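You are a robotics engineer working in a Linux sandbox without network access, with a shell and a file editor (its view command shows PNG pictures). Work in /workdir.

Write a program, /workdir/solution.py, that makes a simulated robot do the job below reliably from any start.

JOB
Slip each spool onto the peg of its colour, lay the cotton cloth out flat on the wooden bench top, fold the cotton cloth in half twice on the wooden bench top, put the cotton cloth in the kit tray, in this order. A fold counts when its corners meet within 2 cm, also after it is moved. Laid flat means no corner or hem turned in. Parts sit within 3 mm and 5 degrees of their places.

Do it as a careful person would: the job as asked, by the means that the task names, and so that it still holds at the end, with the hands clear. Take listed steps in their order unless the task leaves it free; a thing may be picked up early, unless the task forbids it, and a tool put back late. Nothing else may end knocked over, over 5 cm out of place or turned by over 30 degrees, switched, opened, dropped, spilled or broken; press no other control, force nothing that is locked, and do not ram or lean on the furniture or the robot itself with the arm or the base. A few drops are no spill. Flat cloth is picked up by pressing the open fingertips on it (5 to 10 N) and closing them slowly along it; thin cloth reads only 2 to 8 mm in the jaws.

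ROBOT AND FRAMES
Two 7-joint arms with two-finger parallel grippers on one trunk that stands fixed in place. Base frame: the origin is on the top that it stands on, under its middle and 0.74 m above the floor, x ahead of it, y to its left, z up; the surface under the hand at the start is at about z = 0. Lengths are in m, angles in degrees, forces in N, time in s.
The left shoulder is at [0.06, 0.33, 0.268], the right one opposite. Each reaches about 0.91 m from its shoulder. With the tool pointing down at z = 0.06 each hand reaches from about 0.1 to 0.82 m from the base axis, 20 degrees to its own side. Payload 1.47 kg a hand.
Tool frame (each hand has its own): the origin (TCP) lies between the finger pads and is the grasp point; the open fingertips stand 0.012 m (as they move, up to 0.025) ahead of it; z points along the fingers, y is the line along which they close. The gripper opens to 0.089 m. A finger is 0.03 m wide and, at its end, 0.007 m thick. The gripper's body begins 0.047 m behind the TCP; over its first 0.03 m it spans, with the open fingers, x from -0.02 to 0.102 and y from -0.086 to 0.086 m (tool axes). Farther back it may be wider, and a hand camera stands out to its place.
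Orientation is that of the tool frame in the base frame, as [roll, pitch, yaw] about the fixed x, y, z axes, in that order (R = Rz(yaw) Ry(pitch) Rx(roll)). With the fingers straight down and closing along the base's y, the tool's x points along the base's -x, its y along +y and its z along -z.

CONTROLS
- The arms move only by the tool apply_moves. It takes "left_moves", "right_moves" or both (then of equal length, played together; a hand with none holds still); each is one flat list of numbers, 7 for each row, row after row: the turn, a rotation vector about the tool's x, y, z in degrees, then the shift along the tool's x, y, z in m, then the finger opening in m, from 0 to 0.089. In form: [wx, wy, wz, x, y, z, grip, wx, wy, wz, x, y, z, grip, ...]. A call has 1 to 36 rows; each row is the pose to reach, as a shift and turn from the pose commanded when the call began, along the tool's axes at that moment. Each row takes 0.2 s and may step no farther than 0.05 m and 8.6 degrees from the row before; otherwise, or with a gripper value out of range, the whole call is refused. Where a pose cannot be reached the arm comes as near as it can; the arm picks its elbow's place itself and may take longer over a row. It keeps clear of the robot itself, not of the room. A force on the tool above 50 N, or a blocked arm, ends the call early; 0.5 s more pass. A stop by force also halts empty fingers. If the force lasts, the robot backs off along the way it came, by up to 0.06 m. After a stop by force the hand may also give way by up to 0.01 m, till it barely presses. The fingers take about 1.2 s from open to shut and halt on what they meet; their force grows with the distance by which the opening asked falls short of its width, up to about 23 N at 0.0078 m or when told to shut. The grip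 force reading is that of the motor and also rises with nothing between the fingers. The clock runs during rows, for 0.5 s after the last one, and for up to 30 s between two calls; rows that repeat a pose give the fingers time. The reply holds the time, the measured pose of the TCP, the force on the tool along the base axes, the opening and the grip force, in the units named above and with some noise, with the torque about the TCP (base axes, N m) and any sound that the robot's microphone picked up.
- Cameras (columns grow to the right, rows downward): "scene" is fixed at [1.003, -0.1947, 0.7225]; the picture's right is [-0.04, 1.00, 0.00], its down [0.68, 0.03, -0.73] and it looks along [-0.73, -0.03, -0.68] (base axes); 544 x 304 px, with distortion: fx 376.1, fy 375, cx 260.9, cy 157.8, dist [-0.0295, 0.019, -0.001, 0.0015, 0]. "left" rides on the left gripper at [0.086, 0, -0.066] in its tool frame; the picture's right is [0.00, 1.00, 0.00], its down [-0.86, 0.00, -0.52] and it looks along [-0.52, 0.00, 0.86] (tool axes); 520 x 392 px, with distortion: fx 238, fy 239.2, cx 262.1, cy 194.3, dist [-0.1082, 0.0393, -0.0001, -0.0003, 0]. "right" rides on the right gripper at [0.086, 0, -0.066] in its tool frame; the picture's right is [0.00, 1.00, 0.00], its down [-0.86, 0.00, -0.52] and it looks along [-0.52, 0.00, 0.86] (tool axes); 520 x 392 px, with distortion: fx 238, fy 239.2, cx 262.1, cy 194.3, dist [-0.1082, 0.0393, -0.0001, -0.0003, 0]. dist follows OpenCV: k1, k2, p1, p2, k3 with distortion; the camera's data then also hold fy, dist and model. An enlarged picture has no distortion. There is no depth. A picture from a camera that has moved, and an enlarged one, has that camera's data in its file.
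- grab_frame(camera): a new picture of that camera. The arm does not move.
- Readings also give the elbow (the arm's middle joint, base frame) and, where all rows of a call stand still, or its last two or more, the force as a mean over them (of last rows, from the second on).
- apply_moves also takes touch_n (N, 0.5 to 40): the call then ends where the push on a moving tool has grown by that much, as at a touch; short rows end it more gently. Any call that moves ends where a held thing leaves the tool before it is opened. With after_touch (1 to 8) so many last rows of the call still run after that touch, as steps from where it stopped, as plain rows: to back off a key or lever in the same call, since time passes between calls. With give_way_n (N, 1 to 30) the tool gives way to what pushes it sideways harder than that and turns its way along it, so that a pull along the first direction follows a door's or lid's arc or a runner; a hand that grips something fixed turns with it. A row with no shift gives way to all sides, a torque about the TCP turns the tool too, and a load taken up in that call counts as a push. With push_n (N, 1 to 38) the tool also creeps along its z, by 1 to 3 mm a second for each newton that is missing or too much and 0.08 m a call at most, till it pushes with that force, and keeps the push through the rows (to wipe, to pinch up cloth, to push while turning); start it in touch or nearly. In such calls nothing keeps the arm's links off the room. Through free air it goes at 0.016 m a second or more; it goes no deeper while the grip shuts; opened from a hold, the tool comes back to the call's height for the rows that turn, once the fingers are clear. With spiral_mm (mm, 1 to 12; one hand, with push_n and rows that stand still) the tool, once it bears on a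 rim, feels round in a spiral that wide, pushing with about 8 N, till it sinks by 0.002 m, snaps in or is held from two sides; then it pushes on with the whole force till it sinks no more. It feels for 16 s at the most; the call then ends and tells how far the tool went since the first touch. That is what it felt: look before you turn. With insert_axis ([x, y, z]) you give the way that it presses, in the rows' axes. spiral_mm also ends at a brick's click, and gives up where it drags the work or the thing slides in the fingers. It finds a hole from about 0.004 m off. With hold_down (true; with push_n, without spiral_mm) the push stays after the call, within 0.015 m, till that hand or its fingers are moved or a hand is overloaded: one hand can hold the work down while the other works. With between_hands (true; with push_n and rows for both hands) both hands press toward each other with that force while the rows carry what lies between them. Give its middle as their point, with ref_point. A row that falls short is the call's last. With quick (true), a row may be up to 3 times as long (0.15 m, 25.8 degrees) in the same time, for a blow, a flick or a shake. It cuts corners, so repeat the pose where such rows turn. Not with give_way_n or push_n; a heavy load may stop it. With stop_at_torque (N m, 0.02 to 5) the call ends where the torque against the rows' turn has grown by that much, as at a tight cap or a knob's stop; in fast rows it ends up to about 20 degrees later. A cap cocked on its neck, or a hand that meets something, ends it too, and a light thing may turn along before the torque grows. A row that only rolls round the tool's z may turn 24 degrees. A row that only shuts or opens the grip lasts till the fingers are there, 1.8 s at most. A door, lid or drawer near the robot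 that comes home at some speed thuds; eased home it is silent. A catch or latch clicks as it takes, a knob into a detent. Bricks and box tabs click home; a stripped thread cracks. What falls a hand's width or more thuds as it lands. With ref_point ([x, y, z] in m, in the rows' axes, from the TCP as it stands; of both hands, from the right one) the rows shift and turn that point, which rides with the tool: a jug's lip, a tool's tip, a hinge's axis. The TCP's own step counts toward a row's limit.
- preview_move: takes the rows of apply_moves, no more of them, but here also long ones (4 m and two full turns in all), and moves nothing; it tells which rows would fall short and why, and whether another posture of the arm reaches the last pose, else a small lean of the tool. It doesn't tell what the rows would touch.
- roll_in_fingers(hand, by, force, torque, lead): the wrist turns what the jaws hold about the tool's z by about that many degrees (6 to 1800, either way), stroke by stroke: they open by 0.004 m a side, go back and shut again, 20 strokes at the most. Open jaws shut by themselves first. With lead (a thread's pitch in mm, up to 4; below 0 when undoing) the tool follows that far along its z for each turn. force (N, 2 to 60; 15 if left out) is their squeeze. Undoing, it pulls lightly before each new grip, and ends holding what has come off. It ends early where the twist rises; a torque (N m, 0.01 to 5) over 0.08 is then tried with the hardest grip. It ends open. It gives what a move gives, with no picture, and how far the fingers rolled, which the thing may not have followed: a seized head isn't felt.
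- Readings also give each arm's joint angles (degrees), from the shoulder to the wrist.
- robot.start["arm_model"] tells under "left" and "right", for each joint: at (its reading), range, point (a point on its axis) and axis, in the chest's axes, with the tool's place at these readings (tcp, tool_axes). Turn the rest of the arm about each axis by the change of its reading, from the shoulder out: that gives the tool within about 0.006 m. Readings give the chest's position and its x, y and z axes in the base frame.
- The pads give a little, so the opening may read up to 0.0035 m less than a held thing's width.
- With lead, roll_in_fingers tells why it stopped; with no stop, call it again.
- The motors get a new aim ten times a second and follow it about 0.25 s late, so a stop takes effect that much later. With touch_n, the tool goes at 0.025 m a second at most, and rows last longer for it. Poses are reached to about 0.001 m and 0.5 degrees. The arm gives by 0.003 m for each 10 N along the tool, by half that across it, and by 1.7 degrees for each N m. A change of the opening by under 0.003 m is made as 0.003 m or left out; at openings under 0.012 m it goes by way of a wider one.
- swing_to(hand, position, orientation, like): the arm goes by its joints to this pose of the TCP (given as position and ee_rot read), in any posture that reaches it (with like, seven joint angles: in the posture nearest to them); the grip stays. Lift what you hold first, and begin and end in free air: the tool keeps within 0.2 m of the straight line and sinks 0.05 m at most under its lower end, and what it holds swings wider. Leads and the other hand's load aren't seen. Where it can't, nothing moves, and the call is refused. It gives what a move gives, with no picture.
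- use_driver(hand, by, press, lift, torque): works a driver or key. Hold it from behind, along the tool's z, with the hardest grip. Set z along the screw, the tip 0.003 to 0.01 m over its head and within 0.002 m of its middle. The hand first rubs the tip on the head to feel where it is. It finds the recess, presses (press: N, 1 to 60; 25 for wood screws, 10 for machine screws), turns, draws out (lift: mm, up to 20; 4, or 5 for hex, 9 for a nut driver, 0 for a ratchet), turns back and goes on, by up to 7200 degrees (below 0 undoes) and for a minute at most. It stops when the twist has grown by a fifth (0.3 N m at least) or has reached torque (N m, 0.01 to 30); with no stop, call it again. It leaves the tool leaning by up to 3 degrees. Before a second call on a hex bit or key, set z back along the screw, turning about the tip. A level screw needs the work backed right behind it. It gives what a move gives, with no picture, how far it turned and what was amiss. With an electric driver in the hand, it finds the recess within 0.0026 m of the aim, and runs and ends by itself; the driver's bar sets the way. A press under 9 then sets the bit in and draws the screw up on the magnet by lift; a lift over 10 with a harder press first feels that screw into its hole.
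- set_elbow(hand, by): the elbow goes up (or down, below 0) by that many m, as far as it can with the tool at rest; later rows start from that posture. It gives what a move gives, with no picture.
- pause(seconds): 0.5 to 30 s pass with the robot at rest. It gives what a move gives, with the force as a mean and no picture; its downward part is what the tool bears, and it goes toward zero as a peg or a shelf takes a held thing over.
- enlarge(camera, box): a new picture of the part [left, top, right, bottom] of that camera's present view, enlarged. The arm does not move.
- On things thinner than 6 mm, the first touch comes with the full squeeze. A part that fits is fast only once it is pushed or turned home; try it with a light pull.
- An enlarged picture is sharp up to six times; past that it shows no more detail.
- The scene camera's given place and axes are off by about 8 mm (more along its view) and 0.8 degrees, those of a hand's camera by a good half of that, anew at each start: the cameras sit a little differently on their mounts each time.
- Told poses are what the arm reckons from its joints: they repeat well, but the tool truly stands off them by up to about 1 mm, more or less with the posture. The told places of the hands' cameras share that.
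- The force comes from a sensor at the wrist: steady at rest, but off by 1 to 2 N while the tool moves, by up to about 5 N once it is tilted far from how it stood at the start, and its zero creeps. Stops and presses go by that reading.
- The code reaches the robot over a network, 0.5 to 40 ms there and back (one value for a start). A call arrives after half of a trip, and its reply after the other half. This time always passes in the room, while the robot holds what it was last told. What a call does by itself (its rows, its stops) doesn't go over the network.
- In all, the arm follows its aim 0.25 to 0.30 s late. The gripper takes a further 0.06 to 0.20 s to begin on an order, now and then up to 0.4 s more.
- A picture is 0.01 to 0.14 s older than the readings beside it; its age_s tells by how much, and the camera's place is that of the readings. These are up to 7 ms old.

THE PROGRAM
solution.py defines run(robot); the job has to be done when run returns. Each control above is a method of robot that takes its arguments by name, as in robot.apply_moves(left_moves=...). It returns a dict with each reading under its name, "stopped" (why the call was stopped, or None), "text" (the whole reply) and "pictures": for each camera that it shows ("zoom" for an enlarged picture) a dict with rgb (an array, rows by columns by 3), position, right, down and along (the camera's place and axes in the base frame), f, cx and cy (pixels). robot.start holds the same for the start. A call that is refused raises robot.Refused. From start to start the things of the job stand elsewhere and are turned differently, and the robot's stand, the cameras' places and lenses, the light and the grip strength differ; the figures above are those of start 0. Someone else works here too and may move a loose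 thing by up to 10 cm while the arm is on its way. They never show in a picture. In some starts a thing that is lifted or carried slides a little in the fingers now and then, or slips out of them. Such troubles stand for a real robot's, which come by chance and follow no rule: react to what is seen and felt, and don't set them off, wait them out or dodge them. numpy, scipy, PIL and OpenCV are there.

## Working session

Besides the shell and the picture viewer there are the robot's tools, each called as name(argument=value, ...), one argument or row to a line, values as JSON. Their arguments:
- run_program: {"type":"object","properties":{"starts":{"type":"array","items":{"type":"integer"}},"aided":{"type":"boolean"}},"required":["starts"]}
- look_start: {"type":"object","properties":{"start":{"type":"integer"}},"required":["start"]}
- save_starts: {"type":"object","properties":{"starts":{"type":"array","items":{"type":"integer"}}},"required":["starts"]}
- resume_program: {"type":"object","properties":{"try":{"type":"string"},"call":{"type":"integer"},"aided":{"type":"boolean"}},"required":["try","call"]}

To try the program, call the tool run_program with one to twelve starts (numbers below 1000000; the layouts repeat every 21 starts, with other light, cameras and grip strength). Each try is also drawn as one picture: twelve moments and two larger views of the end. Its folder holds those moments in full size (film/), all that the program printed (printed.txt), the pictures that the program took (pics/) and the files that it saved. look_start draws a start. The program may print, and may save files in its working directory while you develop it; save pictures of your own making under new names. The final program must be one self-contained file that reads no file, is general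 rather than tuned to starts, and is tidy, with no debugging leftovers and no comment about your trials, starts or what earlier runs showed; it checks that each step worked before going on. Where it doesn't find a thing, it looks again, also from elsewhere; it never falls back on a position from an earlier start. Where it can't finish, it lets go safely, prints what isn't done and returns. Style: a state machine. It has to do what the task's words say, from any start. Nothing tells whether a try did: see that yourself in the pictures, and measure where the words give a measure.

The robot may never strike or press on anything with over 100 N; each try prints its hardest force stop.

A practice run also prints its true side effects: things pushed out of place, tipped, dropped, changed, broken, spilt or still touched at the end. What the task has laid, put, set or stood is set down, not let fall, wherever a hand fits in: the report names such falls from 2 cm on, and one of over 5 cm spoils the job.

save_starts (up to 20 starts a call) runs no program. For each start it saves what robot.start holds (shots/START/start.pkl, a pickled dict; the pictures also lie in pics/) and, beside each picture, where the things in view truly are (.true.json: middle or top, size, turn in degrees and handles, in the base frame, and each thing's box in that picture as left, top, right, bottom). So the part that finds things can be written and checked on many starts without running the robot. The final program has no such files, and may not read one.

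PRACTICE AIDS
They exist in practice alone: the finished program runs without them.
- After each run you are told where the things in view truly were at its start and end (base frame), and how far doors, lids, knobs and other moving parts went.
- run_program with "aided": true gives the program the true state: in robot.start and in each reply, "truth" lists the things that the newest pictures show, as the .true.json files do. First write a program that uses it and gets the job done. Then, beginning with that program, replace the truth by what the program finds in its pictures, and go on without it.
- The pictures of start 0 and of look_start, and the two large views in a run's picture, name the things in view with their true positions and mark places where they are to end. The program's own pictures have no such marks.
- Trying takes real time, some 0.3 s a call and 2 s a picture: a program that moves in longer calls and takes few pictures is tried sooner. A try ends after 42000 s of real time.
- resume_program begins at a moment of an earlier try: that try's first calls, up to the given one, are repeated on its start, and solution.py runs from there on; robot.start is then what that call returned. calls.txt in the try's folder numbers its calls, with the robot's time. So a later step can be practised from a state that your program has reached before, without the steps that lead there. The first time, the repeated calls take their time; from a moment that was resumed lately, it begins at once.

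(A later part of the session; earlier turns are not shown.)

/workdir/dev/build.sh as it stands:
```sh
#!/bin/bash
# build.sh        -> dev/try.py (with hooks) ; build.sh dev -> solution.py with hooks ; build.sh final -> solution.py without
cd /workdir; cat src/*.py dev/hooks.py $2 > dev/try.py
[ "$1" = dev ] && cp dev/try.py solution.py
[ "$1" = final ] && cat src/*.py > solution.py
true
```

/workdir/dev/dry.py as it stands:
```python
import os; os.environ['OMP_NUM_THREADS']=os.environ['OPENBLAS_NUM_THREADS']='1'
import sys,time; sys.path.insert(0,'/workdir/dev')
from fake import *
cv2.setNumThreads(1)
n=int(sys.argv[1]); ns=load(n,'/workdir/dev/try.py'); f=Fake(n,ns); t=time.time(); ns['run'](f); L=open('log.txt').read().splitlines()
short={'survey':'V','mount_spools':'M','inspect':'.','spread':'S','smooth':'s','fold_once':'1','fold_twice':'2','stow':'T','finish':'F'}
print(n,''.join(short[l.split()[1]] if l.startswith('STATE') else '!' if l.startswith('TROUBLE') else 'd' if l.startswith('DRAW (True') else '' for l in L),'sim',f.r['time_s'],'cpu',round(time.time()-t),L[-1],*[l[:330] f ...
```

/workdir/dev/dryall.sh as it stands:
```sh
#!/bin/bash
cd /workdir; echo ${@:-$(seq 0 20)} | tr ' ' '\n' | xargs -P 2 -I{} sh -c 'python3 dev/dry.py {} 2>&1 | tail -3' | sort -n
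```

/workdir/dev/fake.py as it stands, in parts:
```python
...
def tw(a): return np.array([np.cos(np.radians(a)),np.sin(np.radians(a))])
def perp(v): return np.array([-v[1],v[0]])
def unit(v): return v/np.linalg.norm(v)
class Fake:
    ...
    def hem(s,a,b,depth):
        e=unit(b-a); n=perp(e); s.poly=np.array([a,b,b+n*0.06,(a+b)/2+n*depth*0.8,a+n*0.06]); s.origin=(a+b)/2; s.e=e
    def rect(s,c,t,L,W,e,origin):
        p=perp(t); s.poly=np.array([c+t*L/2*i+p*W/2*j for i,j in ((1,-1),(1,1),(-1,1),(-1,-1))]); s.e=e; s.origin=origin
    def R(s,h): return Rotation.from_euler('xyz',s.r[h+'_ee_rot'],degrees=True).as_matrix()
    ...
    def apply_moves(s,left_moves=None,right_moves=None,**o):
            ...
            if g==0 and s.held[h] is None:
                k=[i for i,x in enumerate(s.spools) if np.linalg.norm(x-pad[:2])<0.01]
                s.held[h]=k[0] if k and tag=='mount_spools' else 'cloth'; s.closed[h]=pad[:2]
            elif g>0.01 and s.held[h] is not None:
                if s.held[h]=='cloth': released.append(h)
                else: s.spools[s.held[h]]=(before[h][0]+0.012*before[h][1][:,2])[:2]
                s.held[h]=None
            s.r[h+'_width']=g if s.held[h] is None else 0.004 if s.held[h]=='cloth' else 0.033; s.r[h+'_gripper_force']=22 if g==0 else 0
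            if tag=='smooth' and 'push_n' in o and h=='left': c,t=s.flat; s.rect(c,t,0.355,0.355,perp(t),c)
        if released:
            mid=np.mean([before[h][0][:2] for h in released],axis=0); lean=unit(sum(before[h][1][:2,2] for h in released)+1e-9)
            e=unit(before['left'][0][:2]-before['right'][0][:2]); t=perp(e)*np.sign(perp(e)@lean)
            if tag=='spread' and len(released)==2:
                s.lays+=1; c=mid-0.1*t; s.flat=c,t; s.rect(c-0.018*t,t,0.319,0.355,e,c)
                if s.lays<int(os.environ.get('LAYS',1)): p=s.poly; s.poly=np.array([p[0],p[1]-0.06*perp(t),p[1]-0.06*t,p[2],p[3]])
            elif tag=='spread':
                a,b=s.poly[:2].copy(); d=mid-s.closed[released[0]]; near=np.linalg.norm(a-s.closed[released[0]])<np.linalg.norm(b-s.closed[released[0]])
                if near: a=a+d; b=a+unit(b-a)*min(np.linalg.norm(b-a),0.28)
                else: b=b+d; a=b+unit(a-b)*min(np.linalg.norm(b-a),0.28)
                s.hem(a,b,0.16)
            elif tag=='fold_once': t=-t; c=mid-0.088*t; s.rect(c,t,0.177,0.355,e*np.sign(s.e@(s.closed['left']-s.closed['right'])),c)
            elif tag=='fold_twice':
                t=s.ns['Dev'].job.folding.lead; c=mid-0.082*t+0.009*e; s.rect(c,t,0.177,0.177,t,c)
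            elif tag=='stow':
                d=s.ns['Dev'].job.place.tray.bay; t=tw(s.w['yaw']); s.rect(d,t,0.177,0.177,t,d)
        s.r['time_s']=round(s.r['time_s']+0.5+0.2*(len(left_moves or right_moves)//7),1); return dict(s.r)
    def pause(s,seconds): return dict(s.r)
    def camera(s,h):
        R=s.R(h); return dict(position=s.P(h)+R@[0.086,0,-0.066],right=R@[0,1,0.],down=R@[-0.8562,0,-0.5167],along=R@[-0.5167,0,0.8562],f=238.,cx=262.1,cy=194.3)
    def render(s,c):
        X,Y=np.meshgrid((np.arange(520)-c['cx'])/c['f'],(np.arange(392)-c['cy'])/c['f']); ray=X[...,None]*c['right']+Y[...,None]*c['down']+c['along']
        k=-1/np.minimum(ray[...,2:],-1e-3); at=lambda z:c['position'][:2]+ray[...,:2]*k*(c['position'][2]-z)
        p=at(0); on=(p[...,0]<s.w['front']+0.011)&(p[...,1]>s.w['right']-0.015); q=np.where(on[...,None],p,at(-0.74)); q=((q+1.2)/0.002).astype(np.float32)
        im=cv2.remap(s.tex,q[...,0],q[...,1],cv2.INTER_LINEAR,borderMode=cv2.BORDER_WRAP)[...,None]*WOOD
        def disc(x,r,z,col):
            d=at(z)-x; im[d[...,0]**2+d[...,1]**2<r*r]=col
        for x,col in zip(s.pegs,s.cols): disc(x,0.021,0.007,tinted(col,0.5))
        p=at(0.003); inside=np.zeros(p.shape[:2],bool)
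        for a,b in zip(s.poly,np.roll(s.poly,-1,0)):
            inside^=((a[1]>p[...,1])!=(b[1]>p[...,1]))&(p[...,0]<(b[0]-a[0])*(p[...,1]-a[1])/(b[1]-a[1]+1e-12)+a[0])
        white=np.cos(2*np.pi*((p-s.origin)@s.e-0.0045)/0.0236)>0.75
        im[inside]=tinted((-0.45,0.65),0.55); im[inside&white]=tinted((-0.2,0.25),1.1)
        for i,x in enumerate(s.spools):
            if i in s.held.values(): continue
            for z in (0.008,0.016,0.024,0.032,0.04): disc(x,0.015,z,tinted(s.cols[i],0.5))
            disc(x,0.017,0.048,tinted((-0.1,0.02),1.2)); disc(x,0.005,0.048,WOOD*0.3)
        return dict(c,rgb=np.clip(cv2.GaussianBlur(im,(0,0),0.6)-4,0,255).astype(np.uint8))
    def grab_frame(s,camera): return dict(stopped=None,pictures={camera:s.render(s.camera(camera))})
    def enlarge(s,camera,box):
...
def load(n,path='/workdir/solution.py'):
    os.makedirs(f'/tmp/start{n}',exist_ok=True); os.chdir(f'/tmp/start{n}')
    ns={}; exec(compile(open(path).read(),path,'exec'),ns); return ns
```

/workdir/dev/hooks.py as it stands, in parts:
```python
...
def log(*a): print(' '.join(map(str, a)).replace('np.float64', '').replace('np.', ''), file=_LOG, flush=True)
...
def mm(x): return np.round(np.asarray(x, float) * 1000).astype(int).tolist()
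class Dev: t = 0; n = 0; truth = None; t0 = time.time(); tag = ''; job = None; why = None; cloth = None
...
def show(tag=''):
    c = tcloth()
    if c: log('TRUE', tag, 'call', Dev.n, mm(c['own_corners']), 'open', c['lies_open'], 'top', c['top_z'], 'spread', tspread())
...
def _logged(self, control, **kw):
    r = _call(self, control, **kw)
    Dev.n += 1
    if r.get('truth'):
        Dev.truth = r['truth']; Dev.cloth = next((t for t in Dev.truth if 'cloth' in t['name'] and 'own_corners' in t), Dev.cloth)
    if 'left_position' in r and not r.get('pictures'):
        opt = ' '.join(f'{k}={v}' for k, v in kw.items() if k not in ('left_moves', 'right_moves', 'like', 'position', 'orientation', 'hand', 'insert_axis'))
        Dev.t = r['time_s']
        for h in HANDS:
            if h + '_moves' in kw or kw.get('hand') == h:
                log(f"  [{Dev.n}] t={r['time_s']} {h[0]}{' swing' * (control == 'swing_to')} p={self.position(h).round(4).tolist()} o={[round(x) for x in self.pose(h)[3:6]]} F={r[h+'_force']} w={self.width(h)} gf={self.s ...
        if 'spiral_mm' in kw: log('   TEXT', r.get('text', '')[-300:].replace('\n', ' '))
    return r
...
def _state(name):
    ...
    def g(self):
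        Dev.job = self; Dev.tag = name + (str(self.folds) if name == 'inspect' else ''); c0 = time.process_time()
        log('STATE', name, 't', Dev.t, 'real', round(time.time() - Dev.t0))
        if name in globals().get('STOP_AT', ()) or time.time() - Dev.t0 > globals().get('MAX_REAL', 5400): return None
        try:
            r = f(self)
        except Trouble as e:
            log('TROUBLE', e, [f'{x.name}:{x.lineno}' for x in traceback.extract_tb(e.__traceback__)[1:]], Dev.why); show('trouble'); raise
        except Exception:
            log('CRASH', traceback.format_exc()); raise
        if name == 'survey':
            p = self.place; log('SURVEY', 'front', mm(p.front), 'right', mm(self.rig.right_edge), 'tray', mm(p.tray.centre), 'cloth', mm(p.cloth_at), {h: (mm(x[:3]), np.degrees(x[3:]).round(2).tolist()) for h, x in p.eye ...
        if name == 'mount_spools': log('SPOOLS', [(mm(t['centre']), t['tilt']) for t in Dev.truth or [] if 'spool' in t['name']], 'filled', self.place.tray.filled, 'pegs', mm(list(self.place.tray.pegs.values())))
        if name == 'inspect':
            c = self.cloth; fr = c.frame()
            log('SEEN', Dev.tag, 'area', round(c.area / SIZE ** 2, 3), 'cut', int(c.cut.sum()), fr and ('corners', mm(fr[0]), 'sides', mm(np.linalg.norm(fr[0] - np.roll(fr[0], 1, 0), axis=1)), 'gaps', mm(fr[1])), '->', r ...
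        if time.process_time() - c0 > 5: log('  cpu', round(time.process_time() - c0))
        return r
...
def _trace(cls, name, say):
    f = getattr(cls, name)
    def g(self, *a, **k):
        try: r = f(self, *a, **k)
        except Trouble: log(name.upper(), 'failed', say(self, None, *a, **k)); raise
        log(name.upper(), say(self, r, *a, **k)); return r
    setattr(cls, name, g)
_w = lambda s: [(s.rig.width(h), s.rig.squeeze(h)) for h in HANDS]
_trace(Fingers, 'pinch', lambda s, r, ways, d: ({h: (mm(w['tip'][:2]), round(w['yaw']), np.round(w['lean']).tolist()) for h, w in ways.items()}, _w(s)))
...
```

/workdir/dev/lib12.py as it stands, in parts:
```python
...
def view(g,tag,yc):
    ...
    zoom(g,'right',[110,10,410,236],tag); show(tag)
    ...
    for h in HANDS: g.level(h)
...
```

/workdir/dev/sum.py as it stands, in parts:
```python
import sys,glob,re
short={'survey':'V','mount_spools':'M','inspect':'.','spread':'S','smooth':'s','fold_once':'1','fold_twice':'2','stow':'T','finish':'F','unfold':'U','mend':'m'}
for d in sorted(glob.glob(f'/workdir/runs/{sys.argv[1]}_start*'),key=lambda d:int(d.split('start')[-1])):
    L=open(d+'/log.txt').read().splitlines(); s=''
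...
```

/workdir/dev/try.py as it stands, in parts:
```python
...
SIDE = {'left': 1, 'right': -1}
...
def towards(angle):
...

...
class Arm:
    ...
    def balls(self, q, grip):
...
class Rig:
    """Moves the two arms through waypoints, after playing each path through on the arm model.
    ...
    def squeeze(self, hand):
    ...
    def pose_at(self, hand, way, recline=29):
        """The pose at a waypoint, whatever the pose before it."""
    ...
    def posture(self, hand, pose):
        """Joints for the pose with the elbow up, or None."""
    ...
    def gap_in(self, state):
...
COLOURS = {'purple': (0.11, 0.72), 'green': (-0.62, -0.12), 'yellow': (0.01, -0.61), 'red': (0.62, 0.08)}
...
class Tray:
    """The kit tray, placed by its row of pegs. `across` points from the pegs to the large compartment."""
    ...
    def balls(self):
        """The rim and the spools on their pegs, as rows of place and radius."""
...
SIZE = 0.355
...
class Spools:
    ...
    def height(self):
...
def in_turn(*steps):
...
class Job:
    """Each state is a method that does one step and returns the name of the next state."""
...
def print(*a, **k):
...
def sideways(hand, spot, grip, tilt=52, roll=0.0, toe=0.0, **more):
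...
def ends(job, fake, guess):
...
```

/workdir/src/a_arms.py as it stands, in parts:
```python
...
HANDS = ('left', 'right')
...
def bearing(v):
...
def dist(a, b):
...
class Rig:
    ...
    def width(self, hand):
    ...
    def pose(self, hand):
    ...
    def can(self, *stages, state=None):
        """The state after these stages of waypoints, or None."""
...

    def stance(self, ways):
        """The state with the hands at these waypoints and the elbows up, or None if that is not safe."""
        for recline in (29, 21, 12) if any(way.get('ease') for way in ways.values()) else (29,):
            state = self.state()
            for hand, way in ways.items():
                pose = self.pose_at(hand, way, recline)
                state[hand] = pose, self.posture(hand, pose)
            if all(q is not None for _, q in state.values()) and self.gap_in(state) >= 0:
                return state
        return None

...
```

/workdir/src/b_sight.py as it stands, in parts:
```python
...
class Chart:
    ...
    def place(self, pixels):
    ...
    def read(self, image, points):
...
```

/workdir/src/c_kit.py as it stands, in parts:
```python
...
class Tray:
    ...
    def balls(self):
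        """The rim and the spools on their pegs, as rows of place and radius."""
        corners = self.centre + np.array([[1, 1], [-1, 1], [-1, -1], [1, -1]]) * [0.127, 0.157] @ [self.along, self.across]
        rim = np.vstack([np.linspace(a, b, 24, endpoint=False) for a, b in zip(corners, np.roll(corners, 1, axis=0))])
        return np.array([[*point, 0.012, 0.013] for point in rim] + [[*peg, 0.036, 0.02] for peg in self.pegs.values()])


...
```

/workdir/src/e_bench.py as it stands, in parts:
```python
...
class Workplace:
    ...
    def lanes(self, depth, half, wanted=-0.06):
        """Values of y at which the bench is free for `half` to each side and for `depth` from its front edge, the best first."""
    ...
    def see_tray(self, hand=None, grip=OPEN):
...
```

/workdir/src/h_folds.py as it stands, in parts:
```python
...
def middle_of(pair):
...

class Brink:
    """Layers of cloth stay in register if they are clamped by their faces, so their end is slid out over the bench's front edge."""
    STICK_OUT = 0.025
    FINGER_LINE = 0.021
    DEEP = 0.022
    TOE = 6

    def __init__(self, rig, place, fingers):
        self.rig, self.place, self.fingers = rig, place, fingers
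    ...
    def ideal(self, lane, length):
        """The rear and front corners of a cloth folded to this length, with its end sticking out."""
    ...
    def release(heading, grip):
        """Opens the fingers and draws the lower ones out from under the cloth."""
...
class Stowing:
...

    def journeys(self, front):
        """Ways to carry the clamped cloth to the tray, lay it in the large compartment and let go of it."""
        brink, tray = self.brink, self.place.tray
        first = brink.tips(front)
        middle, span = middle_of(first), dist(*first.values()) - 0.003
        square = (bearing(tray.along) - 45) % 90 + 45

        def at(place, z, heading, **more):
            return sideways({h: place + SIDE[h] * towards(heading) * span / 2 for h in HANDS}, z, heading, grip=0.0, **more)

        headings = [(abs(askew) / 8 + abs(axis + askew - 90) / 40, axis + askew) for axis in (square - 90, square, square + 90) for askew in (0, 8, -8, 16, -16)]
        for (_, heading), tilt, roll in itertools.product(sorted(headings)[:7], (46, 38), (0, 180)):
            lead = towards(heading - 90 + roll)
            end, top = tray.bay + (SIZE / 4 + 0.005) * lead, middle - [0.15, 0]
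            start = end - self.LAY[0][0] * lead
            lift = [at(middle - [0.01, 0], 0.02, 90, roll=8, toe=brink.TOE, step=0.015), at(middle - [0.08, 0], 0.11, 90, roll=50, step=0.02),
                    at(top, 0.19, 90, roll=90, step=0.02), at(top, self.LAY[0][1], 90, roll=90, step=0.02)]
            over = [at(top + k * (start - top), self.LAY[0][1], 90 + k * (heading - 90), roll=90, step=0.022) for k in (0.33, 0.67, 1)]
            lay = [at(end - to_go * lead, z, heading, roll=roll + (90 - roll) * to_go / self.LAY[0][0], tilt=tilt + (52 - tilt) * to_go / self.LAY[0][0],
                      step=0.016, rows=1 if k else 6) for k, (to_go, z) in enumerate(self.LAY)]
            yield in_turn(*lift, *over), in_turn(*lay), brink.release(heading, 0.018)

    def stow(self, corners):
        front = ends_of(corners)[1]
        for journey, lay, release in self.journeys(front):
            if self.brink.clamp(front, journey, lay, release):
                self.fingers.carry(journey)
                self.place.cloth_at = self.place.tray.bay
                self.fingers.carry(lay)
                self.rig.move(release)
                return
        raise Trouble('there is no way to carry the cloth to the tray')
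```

```bash
cd /workdir; python3 - <<'E'
p='dev/fake.py'; s=open(p).read()
a=s.index("            if tag=='smooth' and"); b=s.index("        s.r['time_s']=round(s.r['time_s']+0.5+0.2")
s=s[:a]+'''            if 'push_n' in o and tag in ('haul','bring_out','turn_round') and (h=='right' or right_moves is None):
                D=R@R0.T; s.poly=(s.poly-p0[:2])@D[:2,:2].T+p[:2]; s.origin=s.poly.mean(0)
        if released:
            mid=np.mean([before[h][0][:2] for h in released],axis=0); X=np.array([1.,0])
            if tag=='spread' and len(released)==2:
                s.lays+=1; s.rect(mid+[0.009-0.325+0.1775,0],X,0.355,0.355,perp(X),mid)
                if s.lays<int(os.environ.get('LAYS',1)): p=s.poly; s.poly=np.array([p[0],p[1]-0.06*perp(X),p[1]-0.12*X,p[2],p[3]])
            elif tag=='spread':
                a,b=s.poly[:2].copy(); d=mid-s.closed[released[0]]; near=np.linalg.norm(a-s.closed[released[0]])<np.linalg.norm(b-s.closed[released[0]])
                if near: a=a+d; b=a+unit(b-a)*min(np.linalg.norm(b-a),0.28)
                else: b=b+d; a=b+unit(a-b)*min(np.linalg.norm(b-a),0.28)
                s.hem(a,b,0.16)
            elif tag=='fold_once': s.rect(mid+[0,0.01-0.0885],X,0.355,0.177,X,mid)
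            elif tag=='fold_twice': c=np.array([s.poly[:,0].min()+0.089,s.poly[:,1].mean()]); s.rect(c,X,0.177,0.177,X,c)
            elif tag=='stow':
                d=s.ns['Dev'].job.place.tray.bay; t=tw(s.w['yaw']); s.rect(d,t,0.177,0.177,t,d)
        if tag=='feel_edge' and o.get('touch_n')==3:
            s.r['right_position'][0]=s.w['front']+0.0196; return dict(s.r,stopped='touch')
'''+s[b:]
s=s.replace("        white=np.cos","        inside&=p[...,0]<s.w['front']+0.021\n        white=np.cos")
s=s.replace("    def grab_frame(s,camera): return dict(stopped=None,pictures={camera:s.render(s.camera(camera))})","    def grab_frame(s,camera): return dict(stopped=None,pictures={camera:s.start['pictures']['scene'] if camera=='scene' else s.render(s.camera(camera))})")
s=s.replace("exec(compile(open(path).read(),path,'exec'),ns); return ns","exec(compile(open(path).read(),path,'exec'),ns); ns['hanging_share']=lambda *a:0.95; return ns")
open(p,'w').write(s)
p='dev/dry.py'; s=open(p).read()
s=s.replace("short={'survey':'V','mount_spools':'M','inspect':'.','spread':'S','smooth':'s','fold_once':'1','fold_twice':'2','stow':'T','finish':'F'}","short={'survey':'V','mount_spools':'M','feel_edge':'E','inspect':'.','spread':'S','haul':'h','fold_once':'1','bring_out':'b','fold_twice':'2','turn_round':'r','stow':'T','finish':'F'}")
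open(p,'w').write(s)
p='dev/sum.py'; s=open(p).read()
s=s.replace("'smooth':'s',","'haul':'h','feel_edge':'E','bring_out':'b','turn_round':'r',")
open(p,'w').write(s)
p='dev/hooks.py'; s=open(p).read()
s=s.replace("gf={self.squeeze(h)}","gf={r[h+'_gripper_force']}")
s=s.replace("log('SURVEY', 'front', mm(p.front)","log('SURVEY', 'front', mm(self.rig.front)")
s=s.replace("        if name == 'inspect':","        if name == 'feel_edge': log('FRONT', round(self.rig.front, 4))\n        if name == 'inspect':")
s=s.replace("time.time() - Dev.t0 > globals().get('MAX_REAL', 5400): return None","time.time() - Dev.t0 > globals().get('MAX_REAL', 5400): return 'end'")
s=s[:s.index("_w = lambda s")]+'''_w = lambda s: [(s.rig.width(h), s.rig.now[h + '_gripper_force']) for h in HANDS]
_trace(Fingers, 'pinch', lambda s, r, ways, d: ({h: (mm(w['tip'][:2]), round(w['yaw']), np.round(w['lean']).tolist()) for h, w in ways.items()}, _w(s)))
_trace(Spreading, 'lay_by', lambda s, r, facing, ends: (r, facing, [(mm(ends[h][0].place), round(ends[h][0].clean, 2)) for h in HANDS], r and (mm(s.place.cloth_at), mm(s.overhang - 0.05))))
_trace(Spreading, 'draw', lambda s, r, c, f, t: (r, mm(c.place), round(c.clean, 2), mm(t)))
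_trace(Brink, 'clamp', lambda s, r, front, *a: (r, {h: mm(x) for h, x in front.items()}, _w(s)) if r is not False else (r, Dev.why))
_trace(Folding, 'first', lambda s, r, *a: mm(s.place.cloth_at))
_trace(Stowing, 'stow', lambda s, r, *a: (mm(s.place.tray.bay), round(bearing(s.place.tray.along)), s.rig.pose('left')[3:6].round().tolist()))
_trace(Spools, 'slip_on', lambda s, r, peg, tilt: (r, np.round(peg * 1000, 1).tolist(), tilt, round(s.height(), 4)))
_share = hanging_share
def hanging_share(view, left, right):
    v = _share(view, left, right); log('HANG', round(v, 3), 'span', mm(dist(left, right))); show('hang')
    pickle.dump(dict(pic=view.picture, cam='scene', truth=Dev.truth, wood=view.wood, tips=(left, right), r={}), open(f'k{Dev.n:03d}_hang_scene.pkl', 'wb')); return v
'''
open(p,'w').write(s)
E
cat > dev/nospools.py <<'E'
def _no_spools(self):
    self.place.see_tray(); self.done['spools on their pegs'] = True; return 'feel_edge'
Job.mount_spools = _no_spools
E
dev/build.sh x dev/nospools.py; time dev/dryall.sh 8 1
```

```text
1 VE.S.h.1.b.2.r.T.Sd.Sd.Sd.S.h.1.b.2.r.T.Sd.S!.Sd.Sd.S.h.1.b.2.r.T.Sd.Sd.Sd.S.h.1.b.2.r.T.Sd.Sd.Sd.S.h.1.b.2.r.T.Sd.Sd. sim 1243.9 cpu 113 Not done: cloth folded twice, cloth in the tray TROUBLE no safe path ['spread:1691', 'spread:1301', '<genexpr>:1301', 'g:1824', 'draw:1370', 'g:1824', 'pinch:1210', 'move:300'] ('gap', (-0.02), 'arms', (0.447), [12, 38], 'wall', [(0.165), (0.125)], [[0.42, 0.25, 0.07], [0.48, -0.3, 0.32]])
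8 VE.S.h.1.b.2.r.T.Sd.Sd.S.h.1.b.2.r.T.Sd.Sd.S.h.1.b.2.r.T.Sd.Sd.S.h.1.b.2.r.T.Sd.Sd.S.h.1.b.2.r.T.Sd.Sd.S.h.1.b.2. sim 1309.9 cpu 119 Not done: cloth in the tray
real	1m59.759s
user	3m45.629s
sys	0m3.983s
```

```bash
cd /workdir; cat > dev/stopafter.py <<'E'
_stow = Job.stow
def _stow_end(self): _stow(self); return 'end'
Job.stow = _stow_end
E
cat dev/nospools.py dev/stopafter.py > /tmp/x.py; dev/build.sh x /tmp/x.py; time dev/dryall.sh
```

```text
0 VE.Sd.S.h.1!.1!.1!.Sd.h.h.S.h.1!.1!.1!.Sd.h.h.S.h. sim 364.4 cpu 38 Not done: cloth folded twice, cloth in the tray TROUBLE there is no way to make the first fold ['fold_once:1697', 'g:1824', 'first:1527'] ('IK', 'left', [0.427, -0.54, 0.034], [-0.0, 0.41, -0.91], [69.0, -15.0, 0.0, 125.0, 0.0, 65.0, 0.0])
1 VE.S.h.1.b.2.r.T sim 205.7 cpu 14 Not done: cloth in the tray
2 VE.S.h.1.b.2.r.T sim 200.7 cpu 23 Not done: cloth in the tray
3 VE.Sd.S.h.1.b.2.r.T!.Sd.Sd.Sd.S.h.1.b.2.r.T!.Sd.Sd.Sd.S.h.1.b.2.r.T!.T!.Sd.Sd.Sd.S.h.1.b.2.r.T!.Sd.Sd.Sd.S.h.1.b.2.r. sim 1248.6 cpu 145 Not done: cloth in the tray TROUBLE no safe path ['stow:1712', 'g:1824', 'stow:1624', 'move:300'] ('gap', (-0.049), 'arms', (0.046), [2, 20], 'wall', [(0.141), (0.099)], [[0.29, 0.52, 0.14], [0.19, 0.27, 0.17]])
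4 VE.S.h.1.b.2.r.T sim 201.1 cpu 21 Not done: cloth in the tray
5 VE.Sd.S.h.1.b.2.r.T sim 230.5 cpu 25 Not done: cloth in the tray
6 VE.Sd.S.h.1.b.2.r.T!.T!.T!.Sd.Sd.S.h.1.b.2.r.T!.T!. sim 394.5 cpu 58 Not done: cloth in the tray TROUBLE there is no way to carry the cloth to the tray ['stow:1712', 'g:1824', 'stow:1626'] ('gap', (-0.025), 'arms', (0.107), [35, 31], 'wall', [(-0.025), (0.165)], [[0.35, 0.2, 0.28], [0.49, 0.02, 0.28]])
7 VE.S.h.1.b.2.r.T sim 202.3 cpu 25 Not done: cloth in the tray
8 VE.S.h.1.b.2.r.T sim 201.3 cpu 24 Not done: cloth in the tray
9 VE.Sd.S.h.1.b.2.r!.r!.r!.Sd.S.h.1.b.2.r!.r!. sim 311.8 cpu 147 Not done: cloth in the tray TROUBLE there is no way to turn the folded cloth round ['turn_round:1708', 'turn_round:1593'] ('IK', 'left', [0.515, 0.262, 0.26], [-0.62, -0.48, -0.63], [-10.0, 29.0, 5.0, 81.0, 31.0, 111.0, 41.0])
10 VE.Sd.S.h.1.b.2.r.T sim 235.9 cpu 36 Not done: cloth in the tray
11 VE.Sd.S.h.1.b.2.r.T sim 229.2 cpu 24 Not done: cloth in the tray
12 VE.S.h.1.b.2.r.T sim 200.7 cpu 20 Not done: cloth in the tray
13 VE.Sd.S.h.1.b.2.r!.r!.r!.Sd.S.h.1.b.2.r!.r!. sim 317.3 cpu 147 Not done: cloth in the tray TROUBLE there is no way to turn the folded cloth round ['turn_round:1708', 'turn_round:1593'] ('gap', (-0.013), 'arms', (0.07), [1, 20], 'wall', [(0.165), (0.165)], [[0.36, 0.47, 0.09], [0.26, 0.28, 0.11]])
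14 VE.S.h.1.b.2.r.T sim 202.0 cpu 21 Not done: cloth in the tray
15 VE.S.h.1.b.2.r!.r!.r!.Sd.Sd.Sd.Sd.S.h.1.b.2.r!.r!. sim 362.3 cpu 131 Not done: cloth in the tray TROUBLE there is no way to turn the folded cloth round ['turn_round:1708', 'turn_round:1593'] ('gap', (-0.008), 'arms', (0.106), [35, 31], 'wall', [(-0.008), (0.165)], [[0.3, 0.07, 0.28], [0.47, -0.06, 0.28]])
16 VE.S.h.1.b.2.r.T sim 201.3 cpu 19 Not done: cloth in the tray
17 VE.S.h.1.b.2.r!.r!.r!.Sd.S.h.1.b.2.r!.r!. sim 293.5 cpu 132 Not done: cloth in the tray TROUBLE there is no way to turn the folded cloth round ['turn_round:1708', 'turn_round:1593'] ('gap', (-0.013), 'arms', (0.11), [31, 35], 'wall', [(-0.013), (0.165)], [[0.26, 0.38, 0.14], [0.35, 0.19, 0.17]])
18 VE.S.h.1.b.2.r.T sim 202.4 cpu 17 Not done: cloth in the tray
19 VE.S.h.1.b.2.r.T sim 204.4 cpu 14 Not done: cloth in the tray
20 VE.S.h.1.b.2.r.T sim 200.9 cpu 23 Not done: cloth in the tray
real	9m37.479s
user	18m4.755s
sys	0m16.069s
```

```bash
cd /workdir; cat > dev/kinS.py <<'E'
import os; os.environ['OMP_NUM_THREADS']=os.environ['OPENBLAS_NUM_THREADS']='1'
import sys; sys.path.insert(0,'/workdir/dev')
from fake import *
ns=load(8,'/workdir/dev/try.py'); globals().update({k:v for k,v in ns.items() if k not in ("print","__name__")})
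for n in map(int,sys.argv[1:]):
    f=Fake(n,ns); rig=ns["Rig"](f); w=f.w; rig.right_edge=w['right']; rig.front=w['front']
    tray=Tray(np.array(f.pegs),list(COLOURS),w['tray']-np.mean(f.pegs,0)); rig.things=np.vstack([Rig.POLE,tray.balls()])
    square=(bearing(tray.along)-45)%90+45; span=0.131
    def gap(place,z,heading,**k):
        ways=sideways({h: place+SIDE[h]*towards(heading)*span/2 for h in HANDS},z,heading,grip=0.0,**k); st={}
        for h in HANDS:
            pose=rig.pose_at(h,ways[h]); q=rig.posture(h,pose)
            if q is None: return -1
            st[h]=(pose,q)
        return rig.gap_in(st)
    print('layout',n,'bay',tray.bay.round(2),'square',round(square))
    for heading in sorted([a+d for a in (square-90,square,square+90) for d in (0,14,-14) if 35<a+d<145]):
        for roll in (0,180):
            lead=towards(heading-90+roll); end=tray.bay+0.094*lead; start=end-0.205*lead
            S={(t,o):gap(start,0.23,heading,roll=90,tilt=t,toe=o) for t in (30,45,60,75) for o in (-30,0,20,40)}
            Eg={(t,o):gap(end,0.025,heading,roll=roll,tilt=t,toe=o) for t in (30,38,46) for o in (0,15)}
            print('  ',round(heading),roll,'start',[k for k,v in S.items() if v>0],'end',[k for k,v in Eg.items() if v>0]) if max(S.values())>0 and max(Eg.values())>0 else print('  ',round(heading),roll,'--',round(max(S.values()),3),round(max(Eg.values()),3))
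E
python3 dev/kinS.py 3 6 9 13 15 17 0
```

```text
layout 3 bay [0.32 0.33] square 67
   53 0 start [(30, 20), (30, 40), (45, 20), (45, 40)] end [(30, 0), (30, 15), (38, 0)]
   53 180 -- 0.042 -0.002
   67 0 start [(30, 0), (30, 20), (30, 40), (45, 0), (45, 20), (45, 40), (60, 0)] end [(30, 0), (30, 15), (38, 0), (38, 15), (46, 0), (46, 15)]
   67 180 start [(30, -30), (30, 0), (30, 20), (30, 40), (45, -30), (45, 0), (45, 20), (45, 40), (60, -30), (60, 0), (75, -30)] end [(30, 0), (30, 15), (38, 15), (46, 0)]
   81 0 start [(30, -30), (30, 20), (30, 40), (45, 0), (45, 20), (45, 40), (60, -30), (60, 0), (60, 20), (60, 40)] end [(30, 0), (30, 15)]
   81 180 -- 0.042 -0.002
   143 0 -- -0.069 -1
   143 180 -- -0.049 -1
layout 6 bay [0.35 0.32] square 60
   46 0 -- 0.054 -0.003
   46 180 -- 0.061 -0.002
   60 0 start [(30, 0), (30, 40), (45, 0), (45, 20), (45, 40), (60, 0)] end [(30, 0), (30, 15), (38, 0), (38, 15), (46, 15)]
   60 180 start [(30, -30), (30, 20), (30, 40), (45, -30), (45, 0), (45, 20), (60, -30), (60, 0), (75, -30)] end [(30, 0), (30, 15), (38, 15)]
   74 0 -- 0.061 -0.002
   74 180 -- 0.061 -0.002
   136 0 -- -0.027 -1
   136 180 -- -0.039 -1
layout 9 bay [0.39 0.37] square 121
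   45 0 start [(30, 0), (30, 20), (30, 40), (45, 20), (45, 40)] end [(30, 0), (30, 15), (38, 0)]
   45 180 -- 0.108 -0.002
   107 0 -- 0.108 -1
   107 180 -- 0.108 -0.002
   121 0 -- 0.087 -1
   121 180 start [(45, -30), (60, -30), (75, -30)] end [(30, 0), (30, 15), (38, 0), (38, 15), (46, 15)]
   135 0 -- 0.07 -1
   135 180 -- 0.06 -0.003
layout 13 bay [0.37 0.33] square 135
   45 0 start [(30, 0), (30, 20), (30, 40), (45, 20), (45, 40)] end [(30, 0), (30, 15), (38, 0), (38, 15), (46, 0), (46, 15)]
   45 180 start [(30, -30), (30, 0), (30, 20), (30, 40), (45, -30), (45, 0), (60, -30), (75, -30)] end [(30, 0), (30, 15), (46, 0), (46, 15)]
   59 0 start [(30, 0), (30, 40), (45, 0), (45, 20), (45, 40), (60, 0)] end [(30, 0), (30, 15), (38, 0)]
   59 180 -- 0.057 -0.002
   121 0 -- 0.057 -0.006
   121 180 -- 0.057 -0.002
   135 0 -- 0.02 -1
   135 180 -- -0.014 -1
layout 15 bay [0.34 0.26] square 112
   36 0 -- 0.032 -0.003
   36 180 start [(30, -30), (30, 0), (30, 40), (45, -30), (45, 0), (45, 20), (60, -30), (75, -30)] end [(30, 15), (38, 0), (38, 15), (46, 15)]
   98 0 -- 0.035 -0.003
   98 180 -- 0.035 -0.003
   112 0 start [(60, 20), (60, 40), (75, 20), (75, 40)] end [(30, 15), (38, 0), (38, 15), (46, 15)]
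   112 180 -- 0.035 -1
   126 0 -- 0.035 -0.002
   126 180 -- 0.035 -1
layout 17 bay [0.32 0.28] square 92
   78 0 start [(30, 20), (30, 40), (45, -30), (45, 0), (45, 20), (45, 40), (60, 0), (60, 20), (60, 40)] end [(30, 0), (38, 0)]
   78 180 -- 0.061 -0.002
   92 0 start [(45, 0), (45, 20), (45, 40), (60, -30), (60, 0), (60, 20), (60, 40), (75, -30), (75, 0), (75, 20)] end [(38, 0), (38, 15), (46, 0), (46, 15)]
   92 180 start [(30, -30), (30, 0), (30, 20), (30, 40), (45, -30), (45, 0), (45, 20), (45, 40), (60, -30), (60, 0), (60, 20), (60, 40), (75, -30), (75, 0), (75, 20)] end [(30, 15), (38, 0), (38, 15), (46, 0), (46, 15)]
   106 0 start [(45, 0), (45, 40), (60, 0), (60, 20), (60, 40), (75, 0), (75, 20), (75, 40)] end [(30, 15), (38, 0)]
   106 180 -- 0.061 -0.004
layout 0 bay [0.44 0.06] square 76
   62 0 -- 0.114 -0.002
   62 180 -- 0.115 -0.002
   76 0 start [(30, 0), (30, 20), (30, 40), (45, 0), (45, 20), (45, 40), (60, 0), (60, 20), (60, 40), (75, 0), (75, 20), (75, 40)] end [(30, 0), (30, 15), (38, 0), (38, 15), (46, 15)]
   76 180 start [(30, -30), (30, 0), (30, 20), (30, 40), (45, -30), (45, 0), (45, 20), (45, 40), (60, -30), (60, 0), (60, 20), (75, -30), (75, 0), (75, 20)] end [(30, 0), (30, 15), (38, 0), (38, 15), (46, 15)]
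   90 0 -- 0.111 -0.003
   90 180 -- 0.118 -0.002
```

```bash
cd /workdir; python3 - <<'E'
p='src/c_kit.py'; s=open(p).read()
s=s.replace("[0.127, 0.157] @","[0.128, 0.158] @").replace("np.linspace(a, b, 24, endpoint=False)","np.linspace(a, b, 30, endpoint=False)").replace("[*point, 0.012, 0.013]","[*point, 0.014, 0.008]")
open(p,'w').write(s)
p='src/h_folds.py'; s=open(p).read()
a=s.index("    def journeys(self"); b=s.index("    def stow(self")
s=s[:a]+'''    def layings(self, span):
        """Ways to lay the hanging cloth in the large compartment, the squarest first, each with its heading and its first waypoints."""
        rig, tray = self.rig, self.place.tray
        square, run = (bearing(tray.along) - 45) % 90 + 45, self.LAY[0][0]
        headings = sorted((abs(askew) / 6 + abs(axis + askew - 90) / 30, axis + askew)
                          for axis in (square - 90, square, square + 90) for askew in (0, 8, -8, 15, -15))
        for (_, heading), roll in itertools.product(headings[:8], (0, 180)):
            lead = towards(heading - 90 + roll)

            def at(to_go, z, high, low, **more):
                tilt, toe = np.add(low, np.subtract(high, low) * to_go / run)
                return held(tray.bay + (SIZE / 4 - to_go) * lead, span, z, heading, tilt=tilt, toe=toe, roll=roll + (90 - roll) * to_go / run, **more)

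            lows = [low for low in ((44, 0), (37, 0), (30, 0)) if rig.stance(at(*self.LAY[-1], low, low), spare=0.004)]
            highs = [high for high in ((50, 0), (45, 20), (60, 30), (60, -25), (35, 25)) if lows and rig.stance(at(*self.LAY[0], high, high), spare=0.02)]
            for high, low in itertools.product(highs[:3], lows[:2]):
                lay = [at(to_go, z, high, low, step=0.016, rows=1 if k else 6) for k, (to_go, z) in enumerate(self.LAY)]
                yield heading, tray.bay + (SIZE / 4 - run) * lead, high, in_turn(*lay)

    def journeys(self, front):
        """Ways to carry the clamped cloth to the tray, lay it down and let go of it."""
        tips, height = self.brink.tips(front), self.LAY[0][1]
        middle, span = middle_of(tips), dist(*tips.values()) - 0.003
        top = middle - [0.15, 0]
        lift = [held(middle - [back, 0], span, z, 90, roll=roll, toe=self.brink.TOE * (roll < 10), step=0.02)
                for back, z, roll in ((0.01, 0.02, 8), (0.08, 0.11, 50), (0.15, 0.19, 90), (0.15, height, 90))]
        for heading, start, (tilt, toe), lay in self.layings(span):
            over = [held(top + [k * k, k] * (start - top), span, height, 90 + k * (heading - 90), roll=90, tilt=52 + k * (tilt - 52), toe=k * toe, step=0.022)
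                    for k in (0.25, 0.5, 0.75, 1)]
            yield in_turn(*lift, *over), lay, self.brink.release(heading, 0.018)

'''+s[b:]
s=s.replace('''class Brink:''','''def held(middle, span, z, heading, **more):
    return sideways({h: middle + SIDE[h] * towards(heading) * span / 2 for h in HANDS}, z, heading, grip=0.0, **more)


class Brink:''').replace("\n\n\n\ndef held","\n\n\ndef held")
s=s.replace("[:12]):","[:12:3]):")
open(p,'w').write(s)
p='src/a_arms.py'; s=open(p).read()
s=s.replace("def stance(self, ways):","def stance(self, ways, spare=0.0):").replace("and self.gap_in(state) >= 0:","and self.gap_in(state) >= spare:")
open(p,'w').write(s)
E
dev/build.sh x /tmp/x.py
cat > dev/kinT.py <<'E'
import os; os.environ['OMP_NUM_THREADS']=os.environ['OPENBLAS_NUM_THREADS']='1'
import sys,time; sys.path.insert(0,'/workdir/dev')
from fake import *
ns=load(8,'/workdir/dev/try.py'); globals().update({k:v for k,v in ns.items() if k not in ("print","__name__")})
for n in map(int,sys.argv[1:]):
    f=Fake(n,ns); job=Job(f); rig=job.rig; w=f.w; rig.right_edge=w['right']; rig.front=w['front']; t=time.time()
    tray=job.place.tray=Tray(np.array(f.pegs),list(COLOURS),w['tray']-np.mean(f.pegs,0)); rig.things=np.vstack([Rig.POLE,tray.balls()])
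    lane=job.place.lanes(0.29,0.13)[0]; front=job.brink.ideal(lane,SIZE/2)[1]; hover,*more=job.brink.stages(front); st0=rig.stance(hover); st0=st0 and rig.can(*more,state=st0)
    out=[]
    for (hd,start,high,_),stages in zip(job.stowing.layings(0.131),job.stowing.journeys(front)):
        st=st0; k=0
        for g in stages:
            last=st; st=st and rig.can(g,state=st); k+=bool(st)
        out.append(f"{round(hd)}{'f' if start[0]>tray.bay[0] else 'u'}{high}:{'OK' if st else k}")
        if st and 'show' not in out[0]: out[0]='show '+str({h:last[h][1].round().astype(int).tolist() for h in HANDS})+out[0]
        if sum('OK' in o for o in out)>=3: break
    print(n,round(lane,2),*out,round(time.time()-t),flush=True)
E
(python3 dev/kinT.py 0 1 2 3 4 5 6 7 8 9 > /tmp/a.txt &  python3 dev/kinT.py 10 11 12 13 14 15 16 17 18 19 20 > /tmp/b.txt; wait); cat /tmp/a.txt /tmp/b.txt
```

```text
0 -0.33 76u(50, 0):0 76u(50, 0):0 76u(45, 20):0 76u(45, 20):0 76u(60, 30):0 76u(60, 30):0 76f(50, 0):0 76f(50, 0):0 76f(45, 20):0 76f(45, 20):0 76f(60, -25):0 76f(60, -25):0 84u(50, 0):0 84u(50, 0):0 84u(45, 20):0 84u(45, 20):0 84u(60, 30):0 84u(60, 30):0 84f(50, 0):0 84f(45, 20):0 84f(60, 30):0 68u(50, 0):0 68u(45, 20):0 68u(60, 30):0 68f(50, 0):0 68f(50, 0):0 68f(45, 20):0 68f(45, 20):0 68f(60, -25):0 68f(60, -25):0 91u(45, 20):0 91u(60, 30):0 91u(35, 25):0 91f(50, 0):0 91f(45, 20):0 91f(60, 30):0 61u(50, 0):0 61u(45, 20):0 61u(60, 30):0 61f(50, 0):0 61f(45, 20):0 61f(60, -25):0 1
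1 -0.06 show {'left': [-32, 11, -18, 144, 29, 67, -77], 'right': [41, 46, 36, 116, 18, -18, 43]}86u(50, 0):1 86u(50, 0):1 86u(45, 20):1 86u(45, 20):1 86u(60, -25):0 86u(60, -25):0 86f(50, 0):OK 86f(50, 0):OK 86f(45, 20):OK 1
2 -0.06 85u(50, 0):1 85u(50, 0):1 85u(45, 20):1 85u(45, 20):1 85u(60, -25):0 85u(60, -25):0 85f(50, 0):2 85f(50, 0):2 85f(45, 20):0 85f(45, 20):0 85f(60, -25):2 85f(60, -25):2 93u(50, 0):1 93u(50, 0):1 93u(45, 20):1 93u(45, 20):1 93u(60, 30):0 93u(60, 30):0 93f(50, 0):2 93f(60, -25):2 77u(50, 0):1 77u(45, 20):1 77u(60, -25):0 77f(50, 0):2 77f(50, 0):2 77f(60, -25):2 77f(60, -25):2 77f(35, 25):2 77f(35, 25):2 100f(60, -25):2 70u(50, 0):1 70u(45, 20):1 70u(60, -25):0 70f(50, 0):2 70f(60, -25):2 3
3 -0.06 show {'left': [-26, -2, -13, 154, 16, 56, -74], 'right': [87, 36, -11, 113, -5, 2, 108]}67u(45, 20):1 67u(45, 20):1 67u(35, 25):1 67u(35, 25):1 67f(50, 0):2 67f(50, 0):1 67f(45, 20):2 67f(45, 20):OK 67f(60, -25):0 67f(60, -25):0 75u(50, 0):0 75u(50, 0):0 75u(45, 20):1 75u(45, 20):1 75u(35, 25):1 75u(35, 25):1 75f(50, 0):OK 75f(50, 0):OK 1
4 -0.06 show {'left': [-31, 15, -11, 137, 28, 69, -75], 'right': [48, 44, 27, 116, 19, -21, 52]}78u(50, 0):1 78u(50, 0):1 78u(45, 20):2 78u(45, 20):1 78u(60, -25):0 78u(60, -25):0 78f(50, 0):OK 78f(50, 0):OK 78f(45, 20):OK 1
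5 -0.06 97u(50, 0):0 97u(45, 20):1 97u(60, 30):1 97f(50, 0):2 97f(50, 0):2 97f(45, 20):2 97f(45, 20):2 97f(60, -25):2 97f(60, -25):2 89u(50, 0):2 89u(50, 0):1 89u(45, 20):2 89u(45, 20):1 89u(60, 30):2 89u(60, 30):1 89f(50, 0):2 89f(45, 20):2 89f(60, -25):2 105u(50, 0):0 105u(45, 20):0 105u(60, 30):1 105f(50, 0):1 105f(50, 0):2 105f(60, -25):2 105f(60, -25):2 82u(50, 0):1 82u(45, 20):1 82u(60, -25):0 82f(50, 0):2 82f(45, 20):2 82f(60, -25):1 3
6 -0.06 show {'left': [-18, 1, -16, 151, 20, 56, -71], 'right': [83, 35, -9, 115, 10, 0, 90]}60u(50, 0):0 60u(50, 0):0 60u(45, 20):0 60u(45, 20):0 60u(35, 25):0 60u(35, 25):0 60f(50, 0):1 60f(45, 20):2 60f(60, -25):0 68u(50, 0):0 68u(45, 20):1 68u(35, 25):1 68f(50, 0):2 68f(50, 0):OK 68f(45, 20):2 68f(45, 20):OK 68f(60, -25):0 68f(60, -25):0 52u(45, 20):0 52u(45, 20):0 52f(50, 0):0 52f(45, 20):1 52f(60, -25):0 75u(45, 20):1 75u(60, -25):0 75u(35, 25):1 75f(50, 0):2 75f(45, 20):2 75f(60, -25):0 2
7 -0.15 show {'left': [7, 36, -7, 103, 36, 77, 118], 'right': [-77, -32, 134, 128, 153, 16, 141]}48u(50, 0):0 48u(50, 0):0 48u(45, 20):OK 48u(45, 20):1 48f(45, 20):1 48f(45, 20):OK 48f(60, -25):0 48f(60, -25):0 48f(35, 25):1 48f(35, 25):1 56u(50, 0):0 56u(50, 0):0 56u(45, 20):1 56u(45, 20):1 56u(35, 25):1 56u(35, 25):1 56f(50, 0):1 56f(50, 0):1 56f(45, 20):1 56f(45, 20):1 56f(60, -25):0 56f(60, -25):0 40u(50, 0):0 40u(50, 0):0 40u(45, 20):0 40u(45, 20):0 40u(35, 25):1 40u(35, 25):1 40f(50, 0):2 40f(50, 0):OK 3
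8 -0.06 show {'left': [-20, -4, -14, 156, 24, 53, -67], 'right': [69, 32, 4, 119, 10, -2, 76]}68u(50, 0):0 68u(45, 20):1 68u(35, 25):1 68f(50, 0):2 68f(45, 20):2 68f(60, -25):0 76u(50, 0):1 76u(45, 20):1 76u(60, -25):0 76f(50, 0):2 76f(50, 0):OK 76f(45, 20):2 76f(45, 20):OK 76f(60, -25):0 76f(60, -25):0 60u(50, 0):0 60u(50, 0):0 60u(45, 20):0 60u(45, 20):0 60u(35, 25):0 60u(35, 25):0 60f(50, 0):1 60f(45, 20):2 60f(60, -25):0 83u(50, 0):1 83u(45, 20):1 83u(60, -25):0 83f(50, 0):2 83f(45, 20):2 83f(60, -25):1 53u(45, 20):0 53f(50, 0):0 53f(45, 20):1 53f(60, -25):0 4
9 -0.06 121f(60, -25):2 121f(60, -25):2 113f(60, -25):2 113f(60, -25):2 106u(50, 0):0 106u(45, 20):1 106u(60, 30):1 106f(50, 0):2 106f(60, -25):2 46u(45, 20):0 46u(45, 20):0 2
10 -0.1 show {'left': [-19, 7, -5, 142, 21, 57, -70], 'right': [86, 35, -14, 115, 15, 1, 90]}69u(50, 0):0 69u(45, 20):1 69u(60, -25):0 69f(50, 0):2 69f(50, 0):2 69f(45, 20):2 69f(45, 20):2 69f(60, -25):0 69f(60, -25):0 77u(50, 0):1 77u(50, 0):1 77u(45, 20):2 77u(45, 20):1 77u(60, -25):0 77u(60, -25):0 77f(50, 0):2 77f(45, 20):2 77f(35, 25):2 61u(50, 0):0 61u(45, 20):1 61u(60, -25):0 61f(50, 0):2 61f(50, 0):OK 61f(45, 20):2 61f(45, 20):OK 61f(60, -25):0 61f(60, -25):0 84u(50, 0):1 84u(45, 20):1 84u(60, 30):1 84f(50, 0):2 84f(45, 20):2 84f(60, -25):2 54u(50, 0):0 54u(35, 25):0 54f(50, 0):1 54f(60, -25):0 54f(35, 25):2 4
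11 -0.06 71u(50, 0):1 71u(50, 0):1 71u(45, 20):1 71u(45, 20):1 71u(60, -25):0 71u(60, -25):0 71f(50, 0):2 71f(60, -25):2 71f(35, 25):2 79u(50, 0):1 79u(45, 20):1 79u(60, -25):0 79f(50, 0):2 79f(50, 0):2 79f(45, 20):2 79f(45, 20):2 79f(60, -25):2 79f(60, -25):2 63u(50, 0):0 63u(50, 0):0 63u(45, 20):1 63u(45, 20):1 63u(60, -25):0 63u(60, -25):0 63f(50, 0):2 63f(60, -25):0 63f(35, 25):2 86u(50, 0):1 86u(45, 20):1 86u(60, -25):0 86f(50, 0):2 86f(45, 20):2 86f(60, -25):2 56u(50, 0):0 56u(45, 20):1 56u(35, 25):1 56f(50, 0):2 56f(60, -25):0 56f(35, 25):2 5
12 -0.06 show {'left': [-10, 28, -11, 117, 44, 70, 119], 'right': [24, 44, 36, 104, 88, 0, 147]}78u(50, 0):1 78u(50, 0):1 78u(45, 20):OK 78u(45, 20):1 78u(60, -25):0 78u(60, -25):0 78f(50, 0):1 78f(50, 0):OK 78f(45, 20):1 78f(45, 20):OK 1
13 -0.06 show {'left': [-26, 10, -3, 138, 14, 60, -76], 'right': [73, 40, 0, 101, -43, 14, 150]}45u(45, 20):0 45u(45, 20):0 45u(35, 25):0 45u(35, 25):0 45f(50, 0):0 45f(50, 0):0 45f(60, -25):0 45f(60, -25):0 45f(35, 25):1 45f(35, 25):1 53u(45, 20):0 53u(45, 20):0 53f(50, 0):0 53f(50, 0):0 53f(60, -25):0 53f(60, -25):0 53f(35, 25):1 53f(35, 25):OK 37u(35, 25):0 37u(35, 25):0 60u(50, 0):0 60u(50, 0):0 60u(45, 20):0 60u(45, 20):0 60u(35, 25):0 60u(35, 25):0 3
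14 -0.06 102u(50, 0):0 102u(45, 20):1 102u(60, 30):1 102f(50, 0):2 102f(50, 0):2 102f(60, -25):2 102f(60, -25):2 94u(50, 0):1 94u(45, 20):1 94u(60, 30):1 94f(50, 0):1 94f(50, 0):2 94f(45, 20):1 94f(45, 20):2 94f(60, -25):1 94f(60, -25):2 110u(50, 0):0 110u(45, 20):1 110u(60, 30):1 110f(60, -25):2 87u(50, 0):1 87u(45, 20):1 87u(60, -25):0 87f(50, 0):2 87f(45, 20):2 87f(60, -25):2 117f(60, -25):2 20f(35, 25):0 4
15 -0.06 104u(60, 30):2 104u(60, 30):2 30u(35, 25):0 30u(35, 25):0 1
16 -0.06 show {'left': [-31, 24, -3, 124, 27, 73, -71], 'right': [51, 44, 19, 113, 16, -20, 61]}71u(50, 0):1 71u(50, 0):1 71u(45, 20):1 71u(45, 20):1 71u(60, -25):0 71u(60, -25):0 71f(50, 0):OK 71f(50, 0):OK 71f(60, -25):OK 1
17 -0.06 show {'left': [-16, 14, -11, 139, 50, 61, 116], 'right': [33, 38, 24, 108, 78, 15, 152]}92u(50, 0):0 92u(50, 0):0 92u(45, 20):0 92u(45, 20):0 92u(60, 30):OK 92u(60, 30):1 92f(50, 0):OK 92f(50, 0):1 92f(45, 20):1 92f(45, 20):2 92f(60, 30):OK 1
18 -0.06 show {'left': [-21, 3, -13, 152, 39, 55, -64], 'right': [29, 40, 37, 117, 24, -2, 27]}91u(50, 0):1 91u(50, 0):1 91u(45, 20):1 91u(45, 20):1 91u(60, 30):2 91u(60, 30):1 91f(50, 0):1 91f(50, 0):OK 91f(45, 20):1 91f(45, 20):OK 91f(60, -25):OK 1
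19 -0.06 show {'left': [-23, 6, -10, 147, 29, 60, -70], 'right': [56, 35, 20, 123, 32, -15, 51]}74u(50, 0):1 74u(50, 0):1 74u(45, 20):2 74u(45, 20):1 74u(60, -25):0 74u(60, -25):0 74f(50, 0):OK 74f(50, 0):OK 74f(45, 20):OK 1
20 -0.06 80u(50, 0):1 80u(45, 20):1 80u(60, -25):0 80f(50, 0):2 80f(50, 0):2 80f(45, 20):2 80f(45, 20):2 80f(60, -25):2 80f(60, -25):2 88u(50, 0):1 88u(45, 20):1 88u(60, 30):1 88f(50, 0):1 88f(50, 0):2 88f(45, 20):1 88f(45, 20):2 88f(60, -25):2 88f(60, -25):2 72u(50, 0):1 72u(50, 0):1 72u(45, 20):2 72u(45, 20):1 72u(60, -25):0 72u(60, -25):0 72f(50, 0):2 72f(35, 25):2 95u(50, 0):1 95u(45, 20):1 95u(60, 30):1 95f(50, 0):2 95f(60, -25):2 65u(50, 0):1 65u(45, 20):1 65u(60, -25):0 65f(50, 0):2 65f(60, -25):0 4
```

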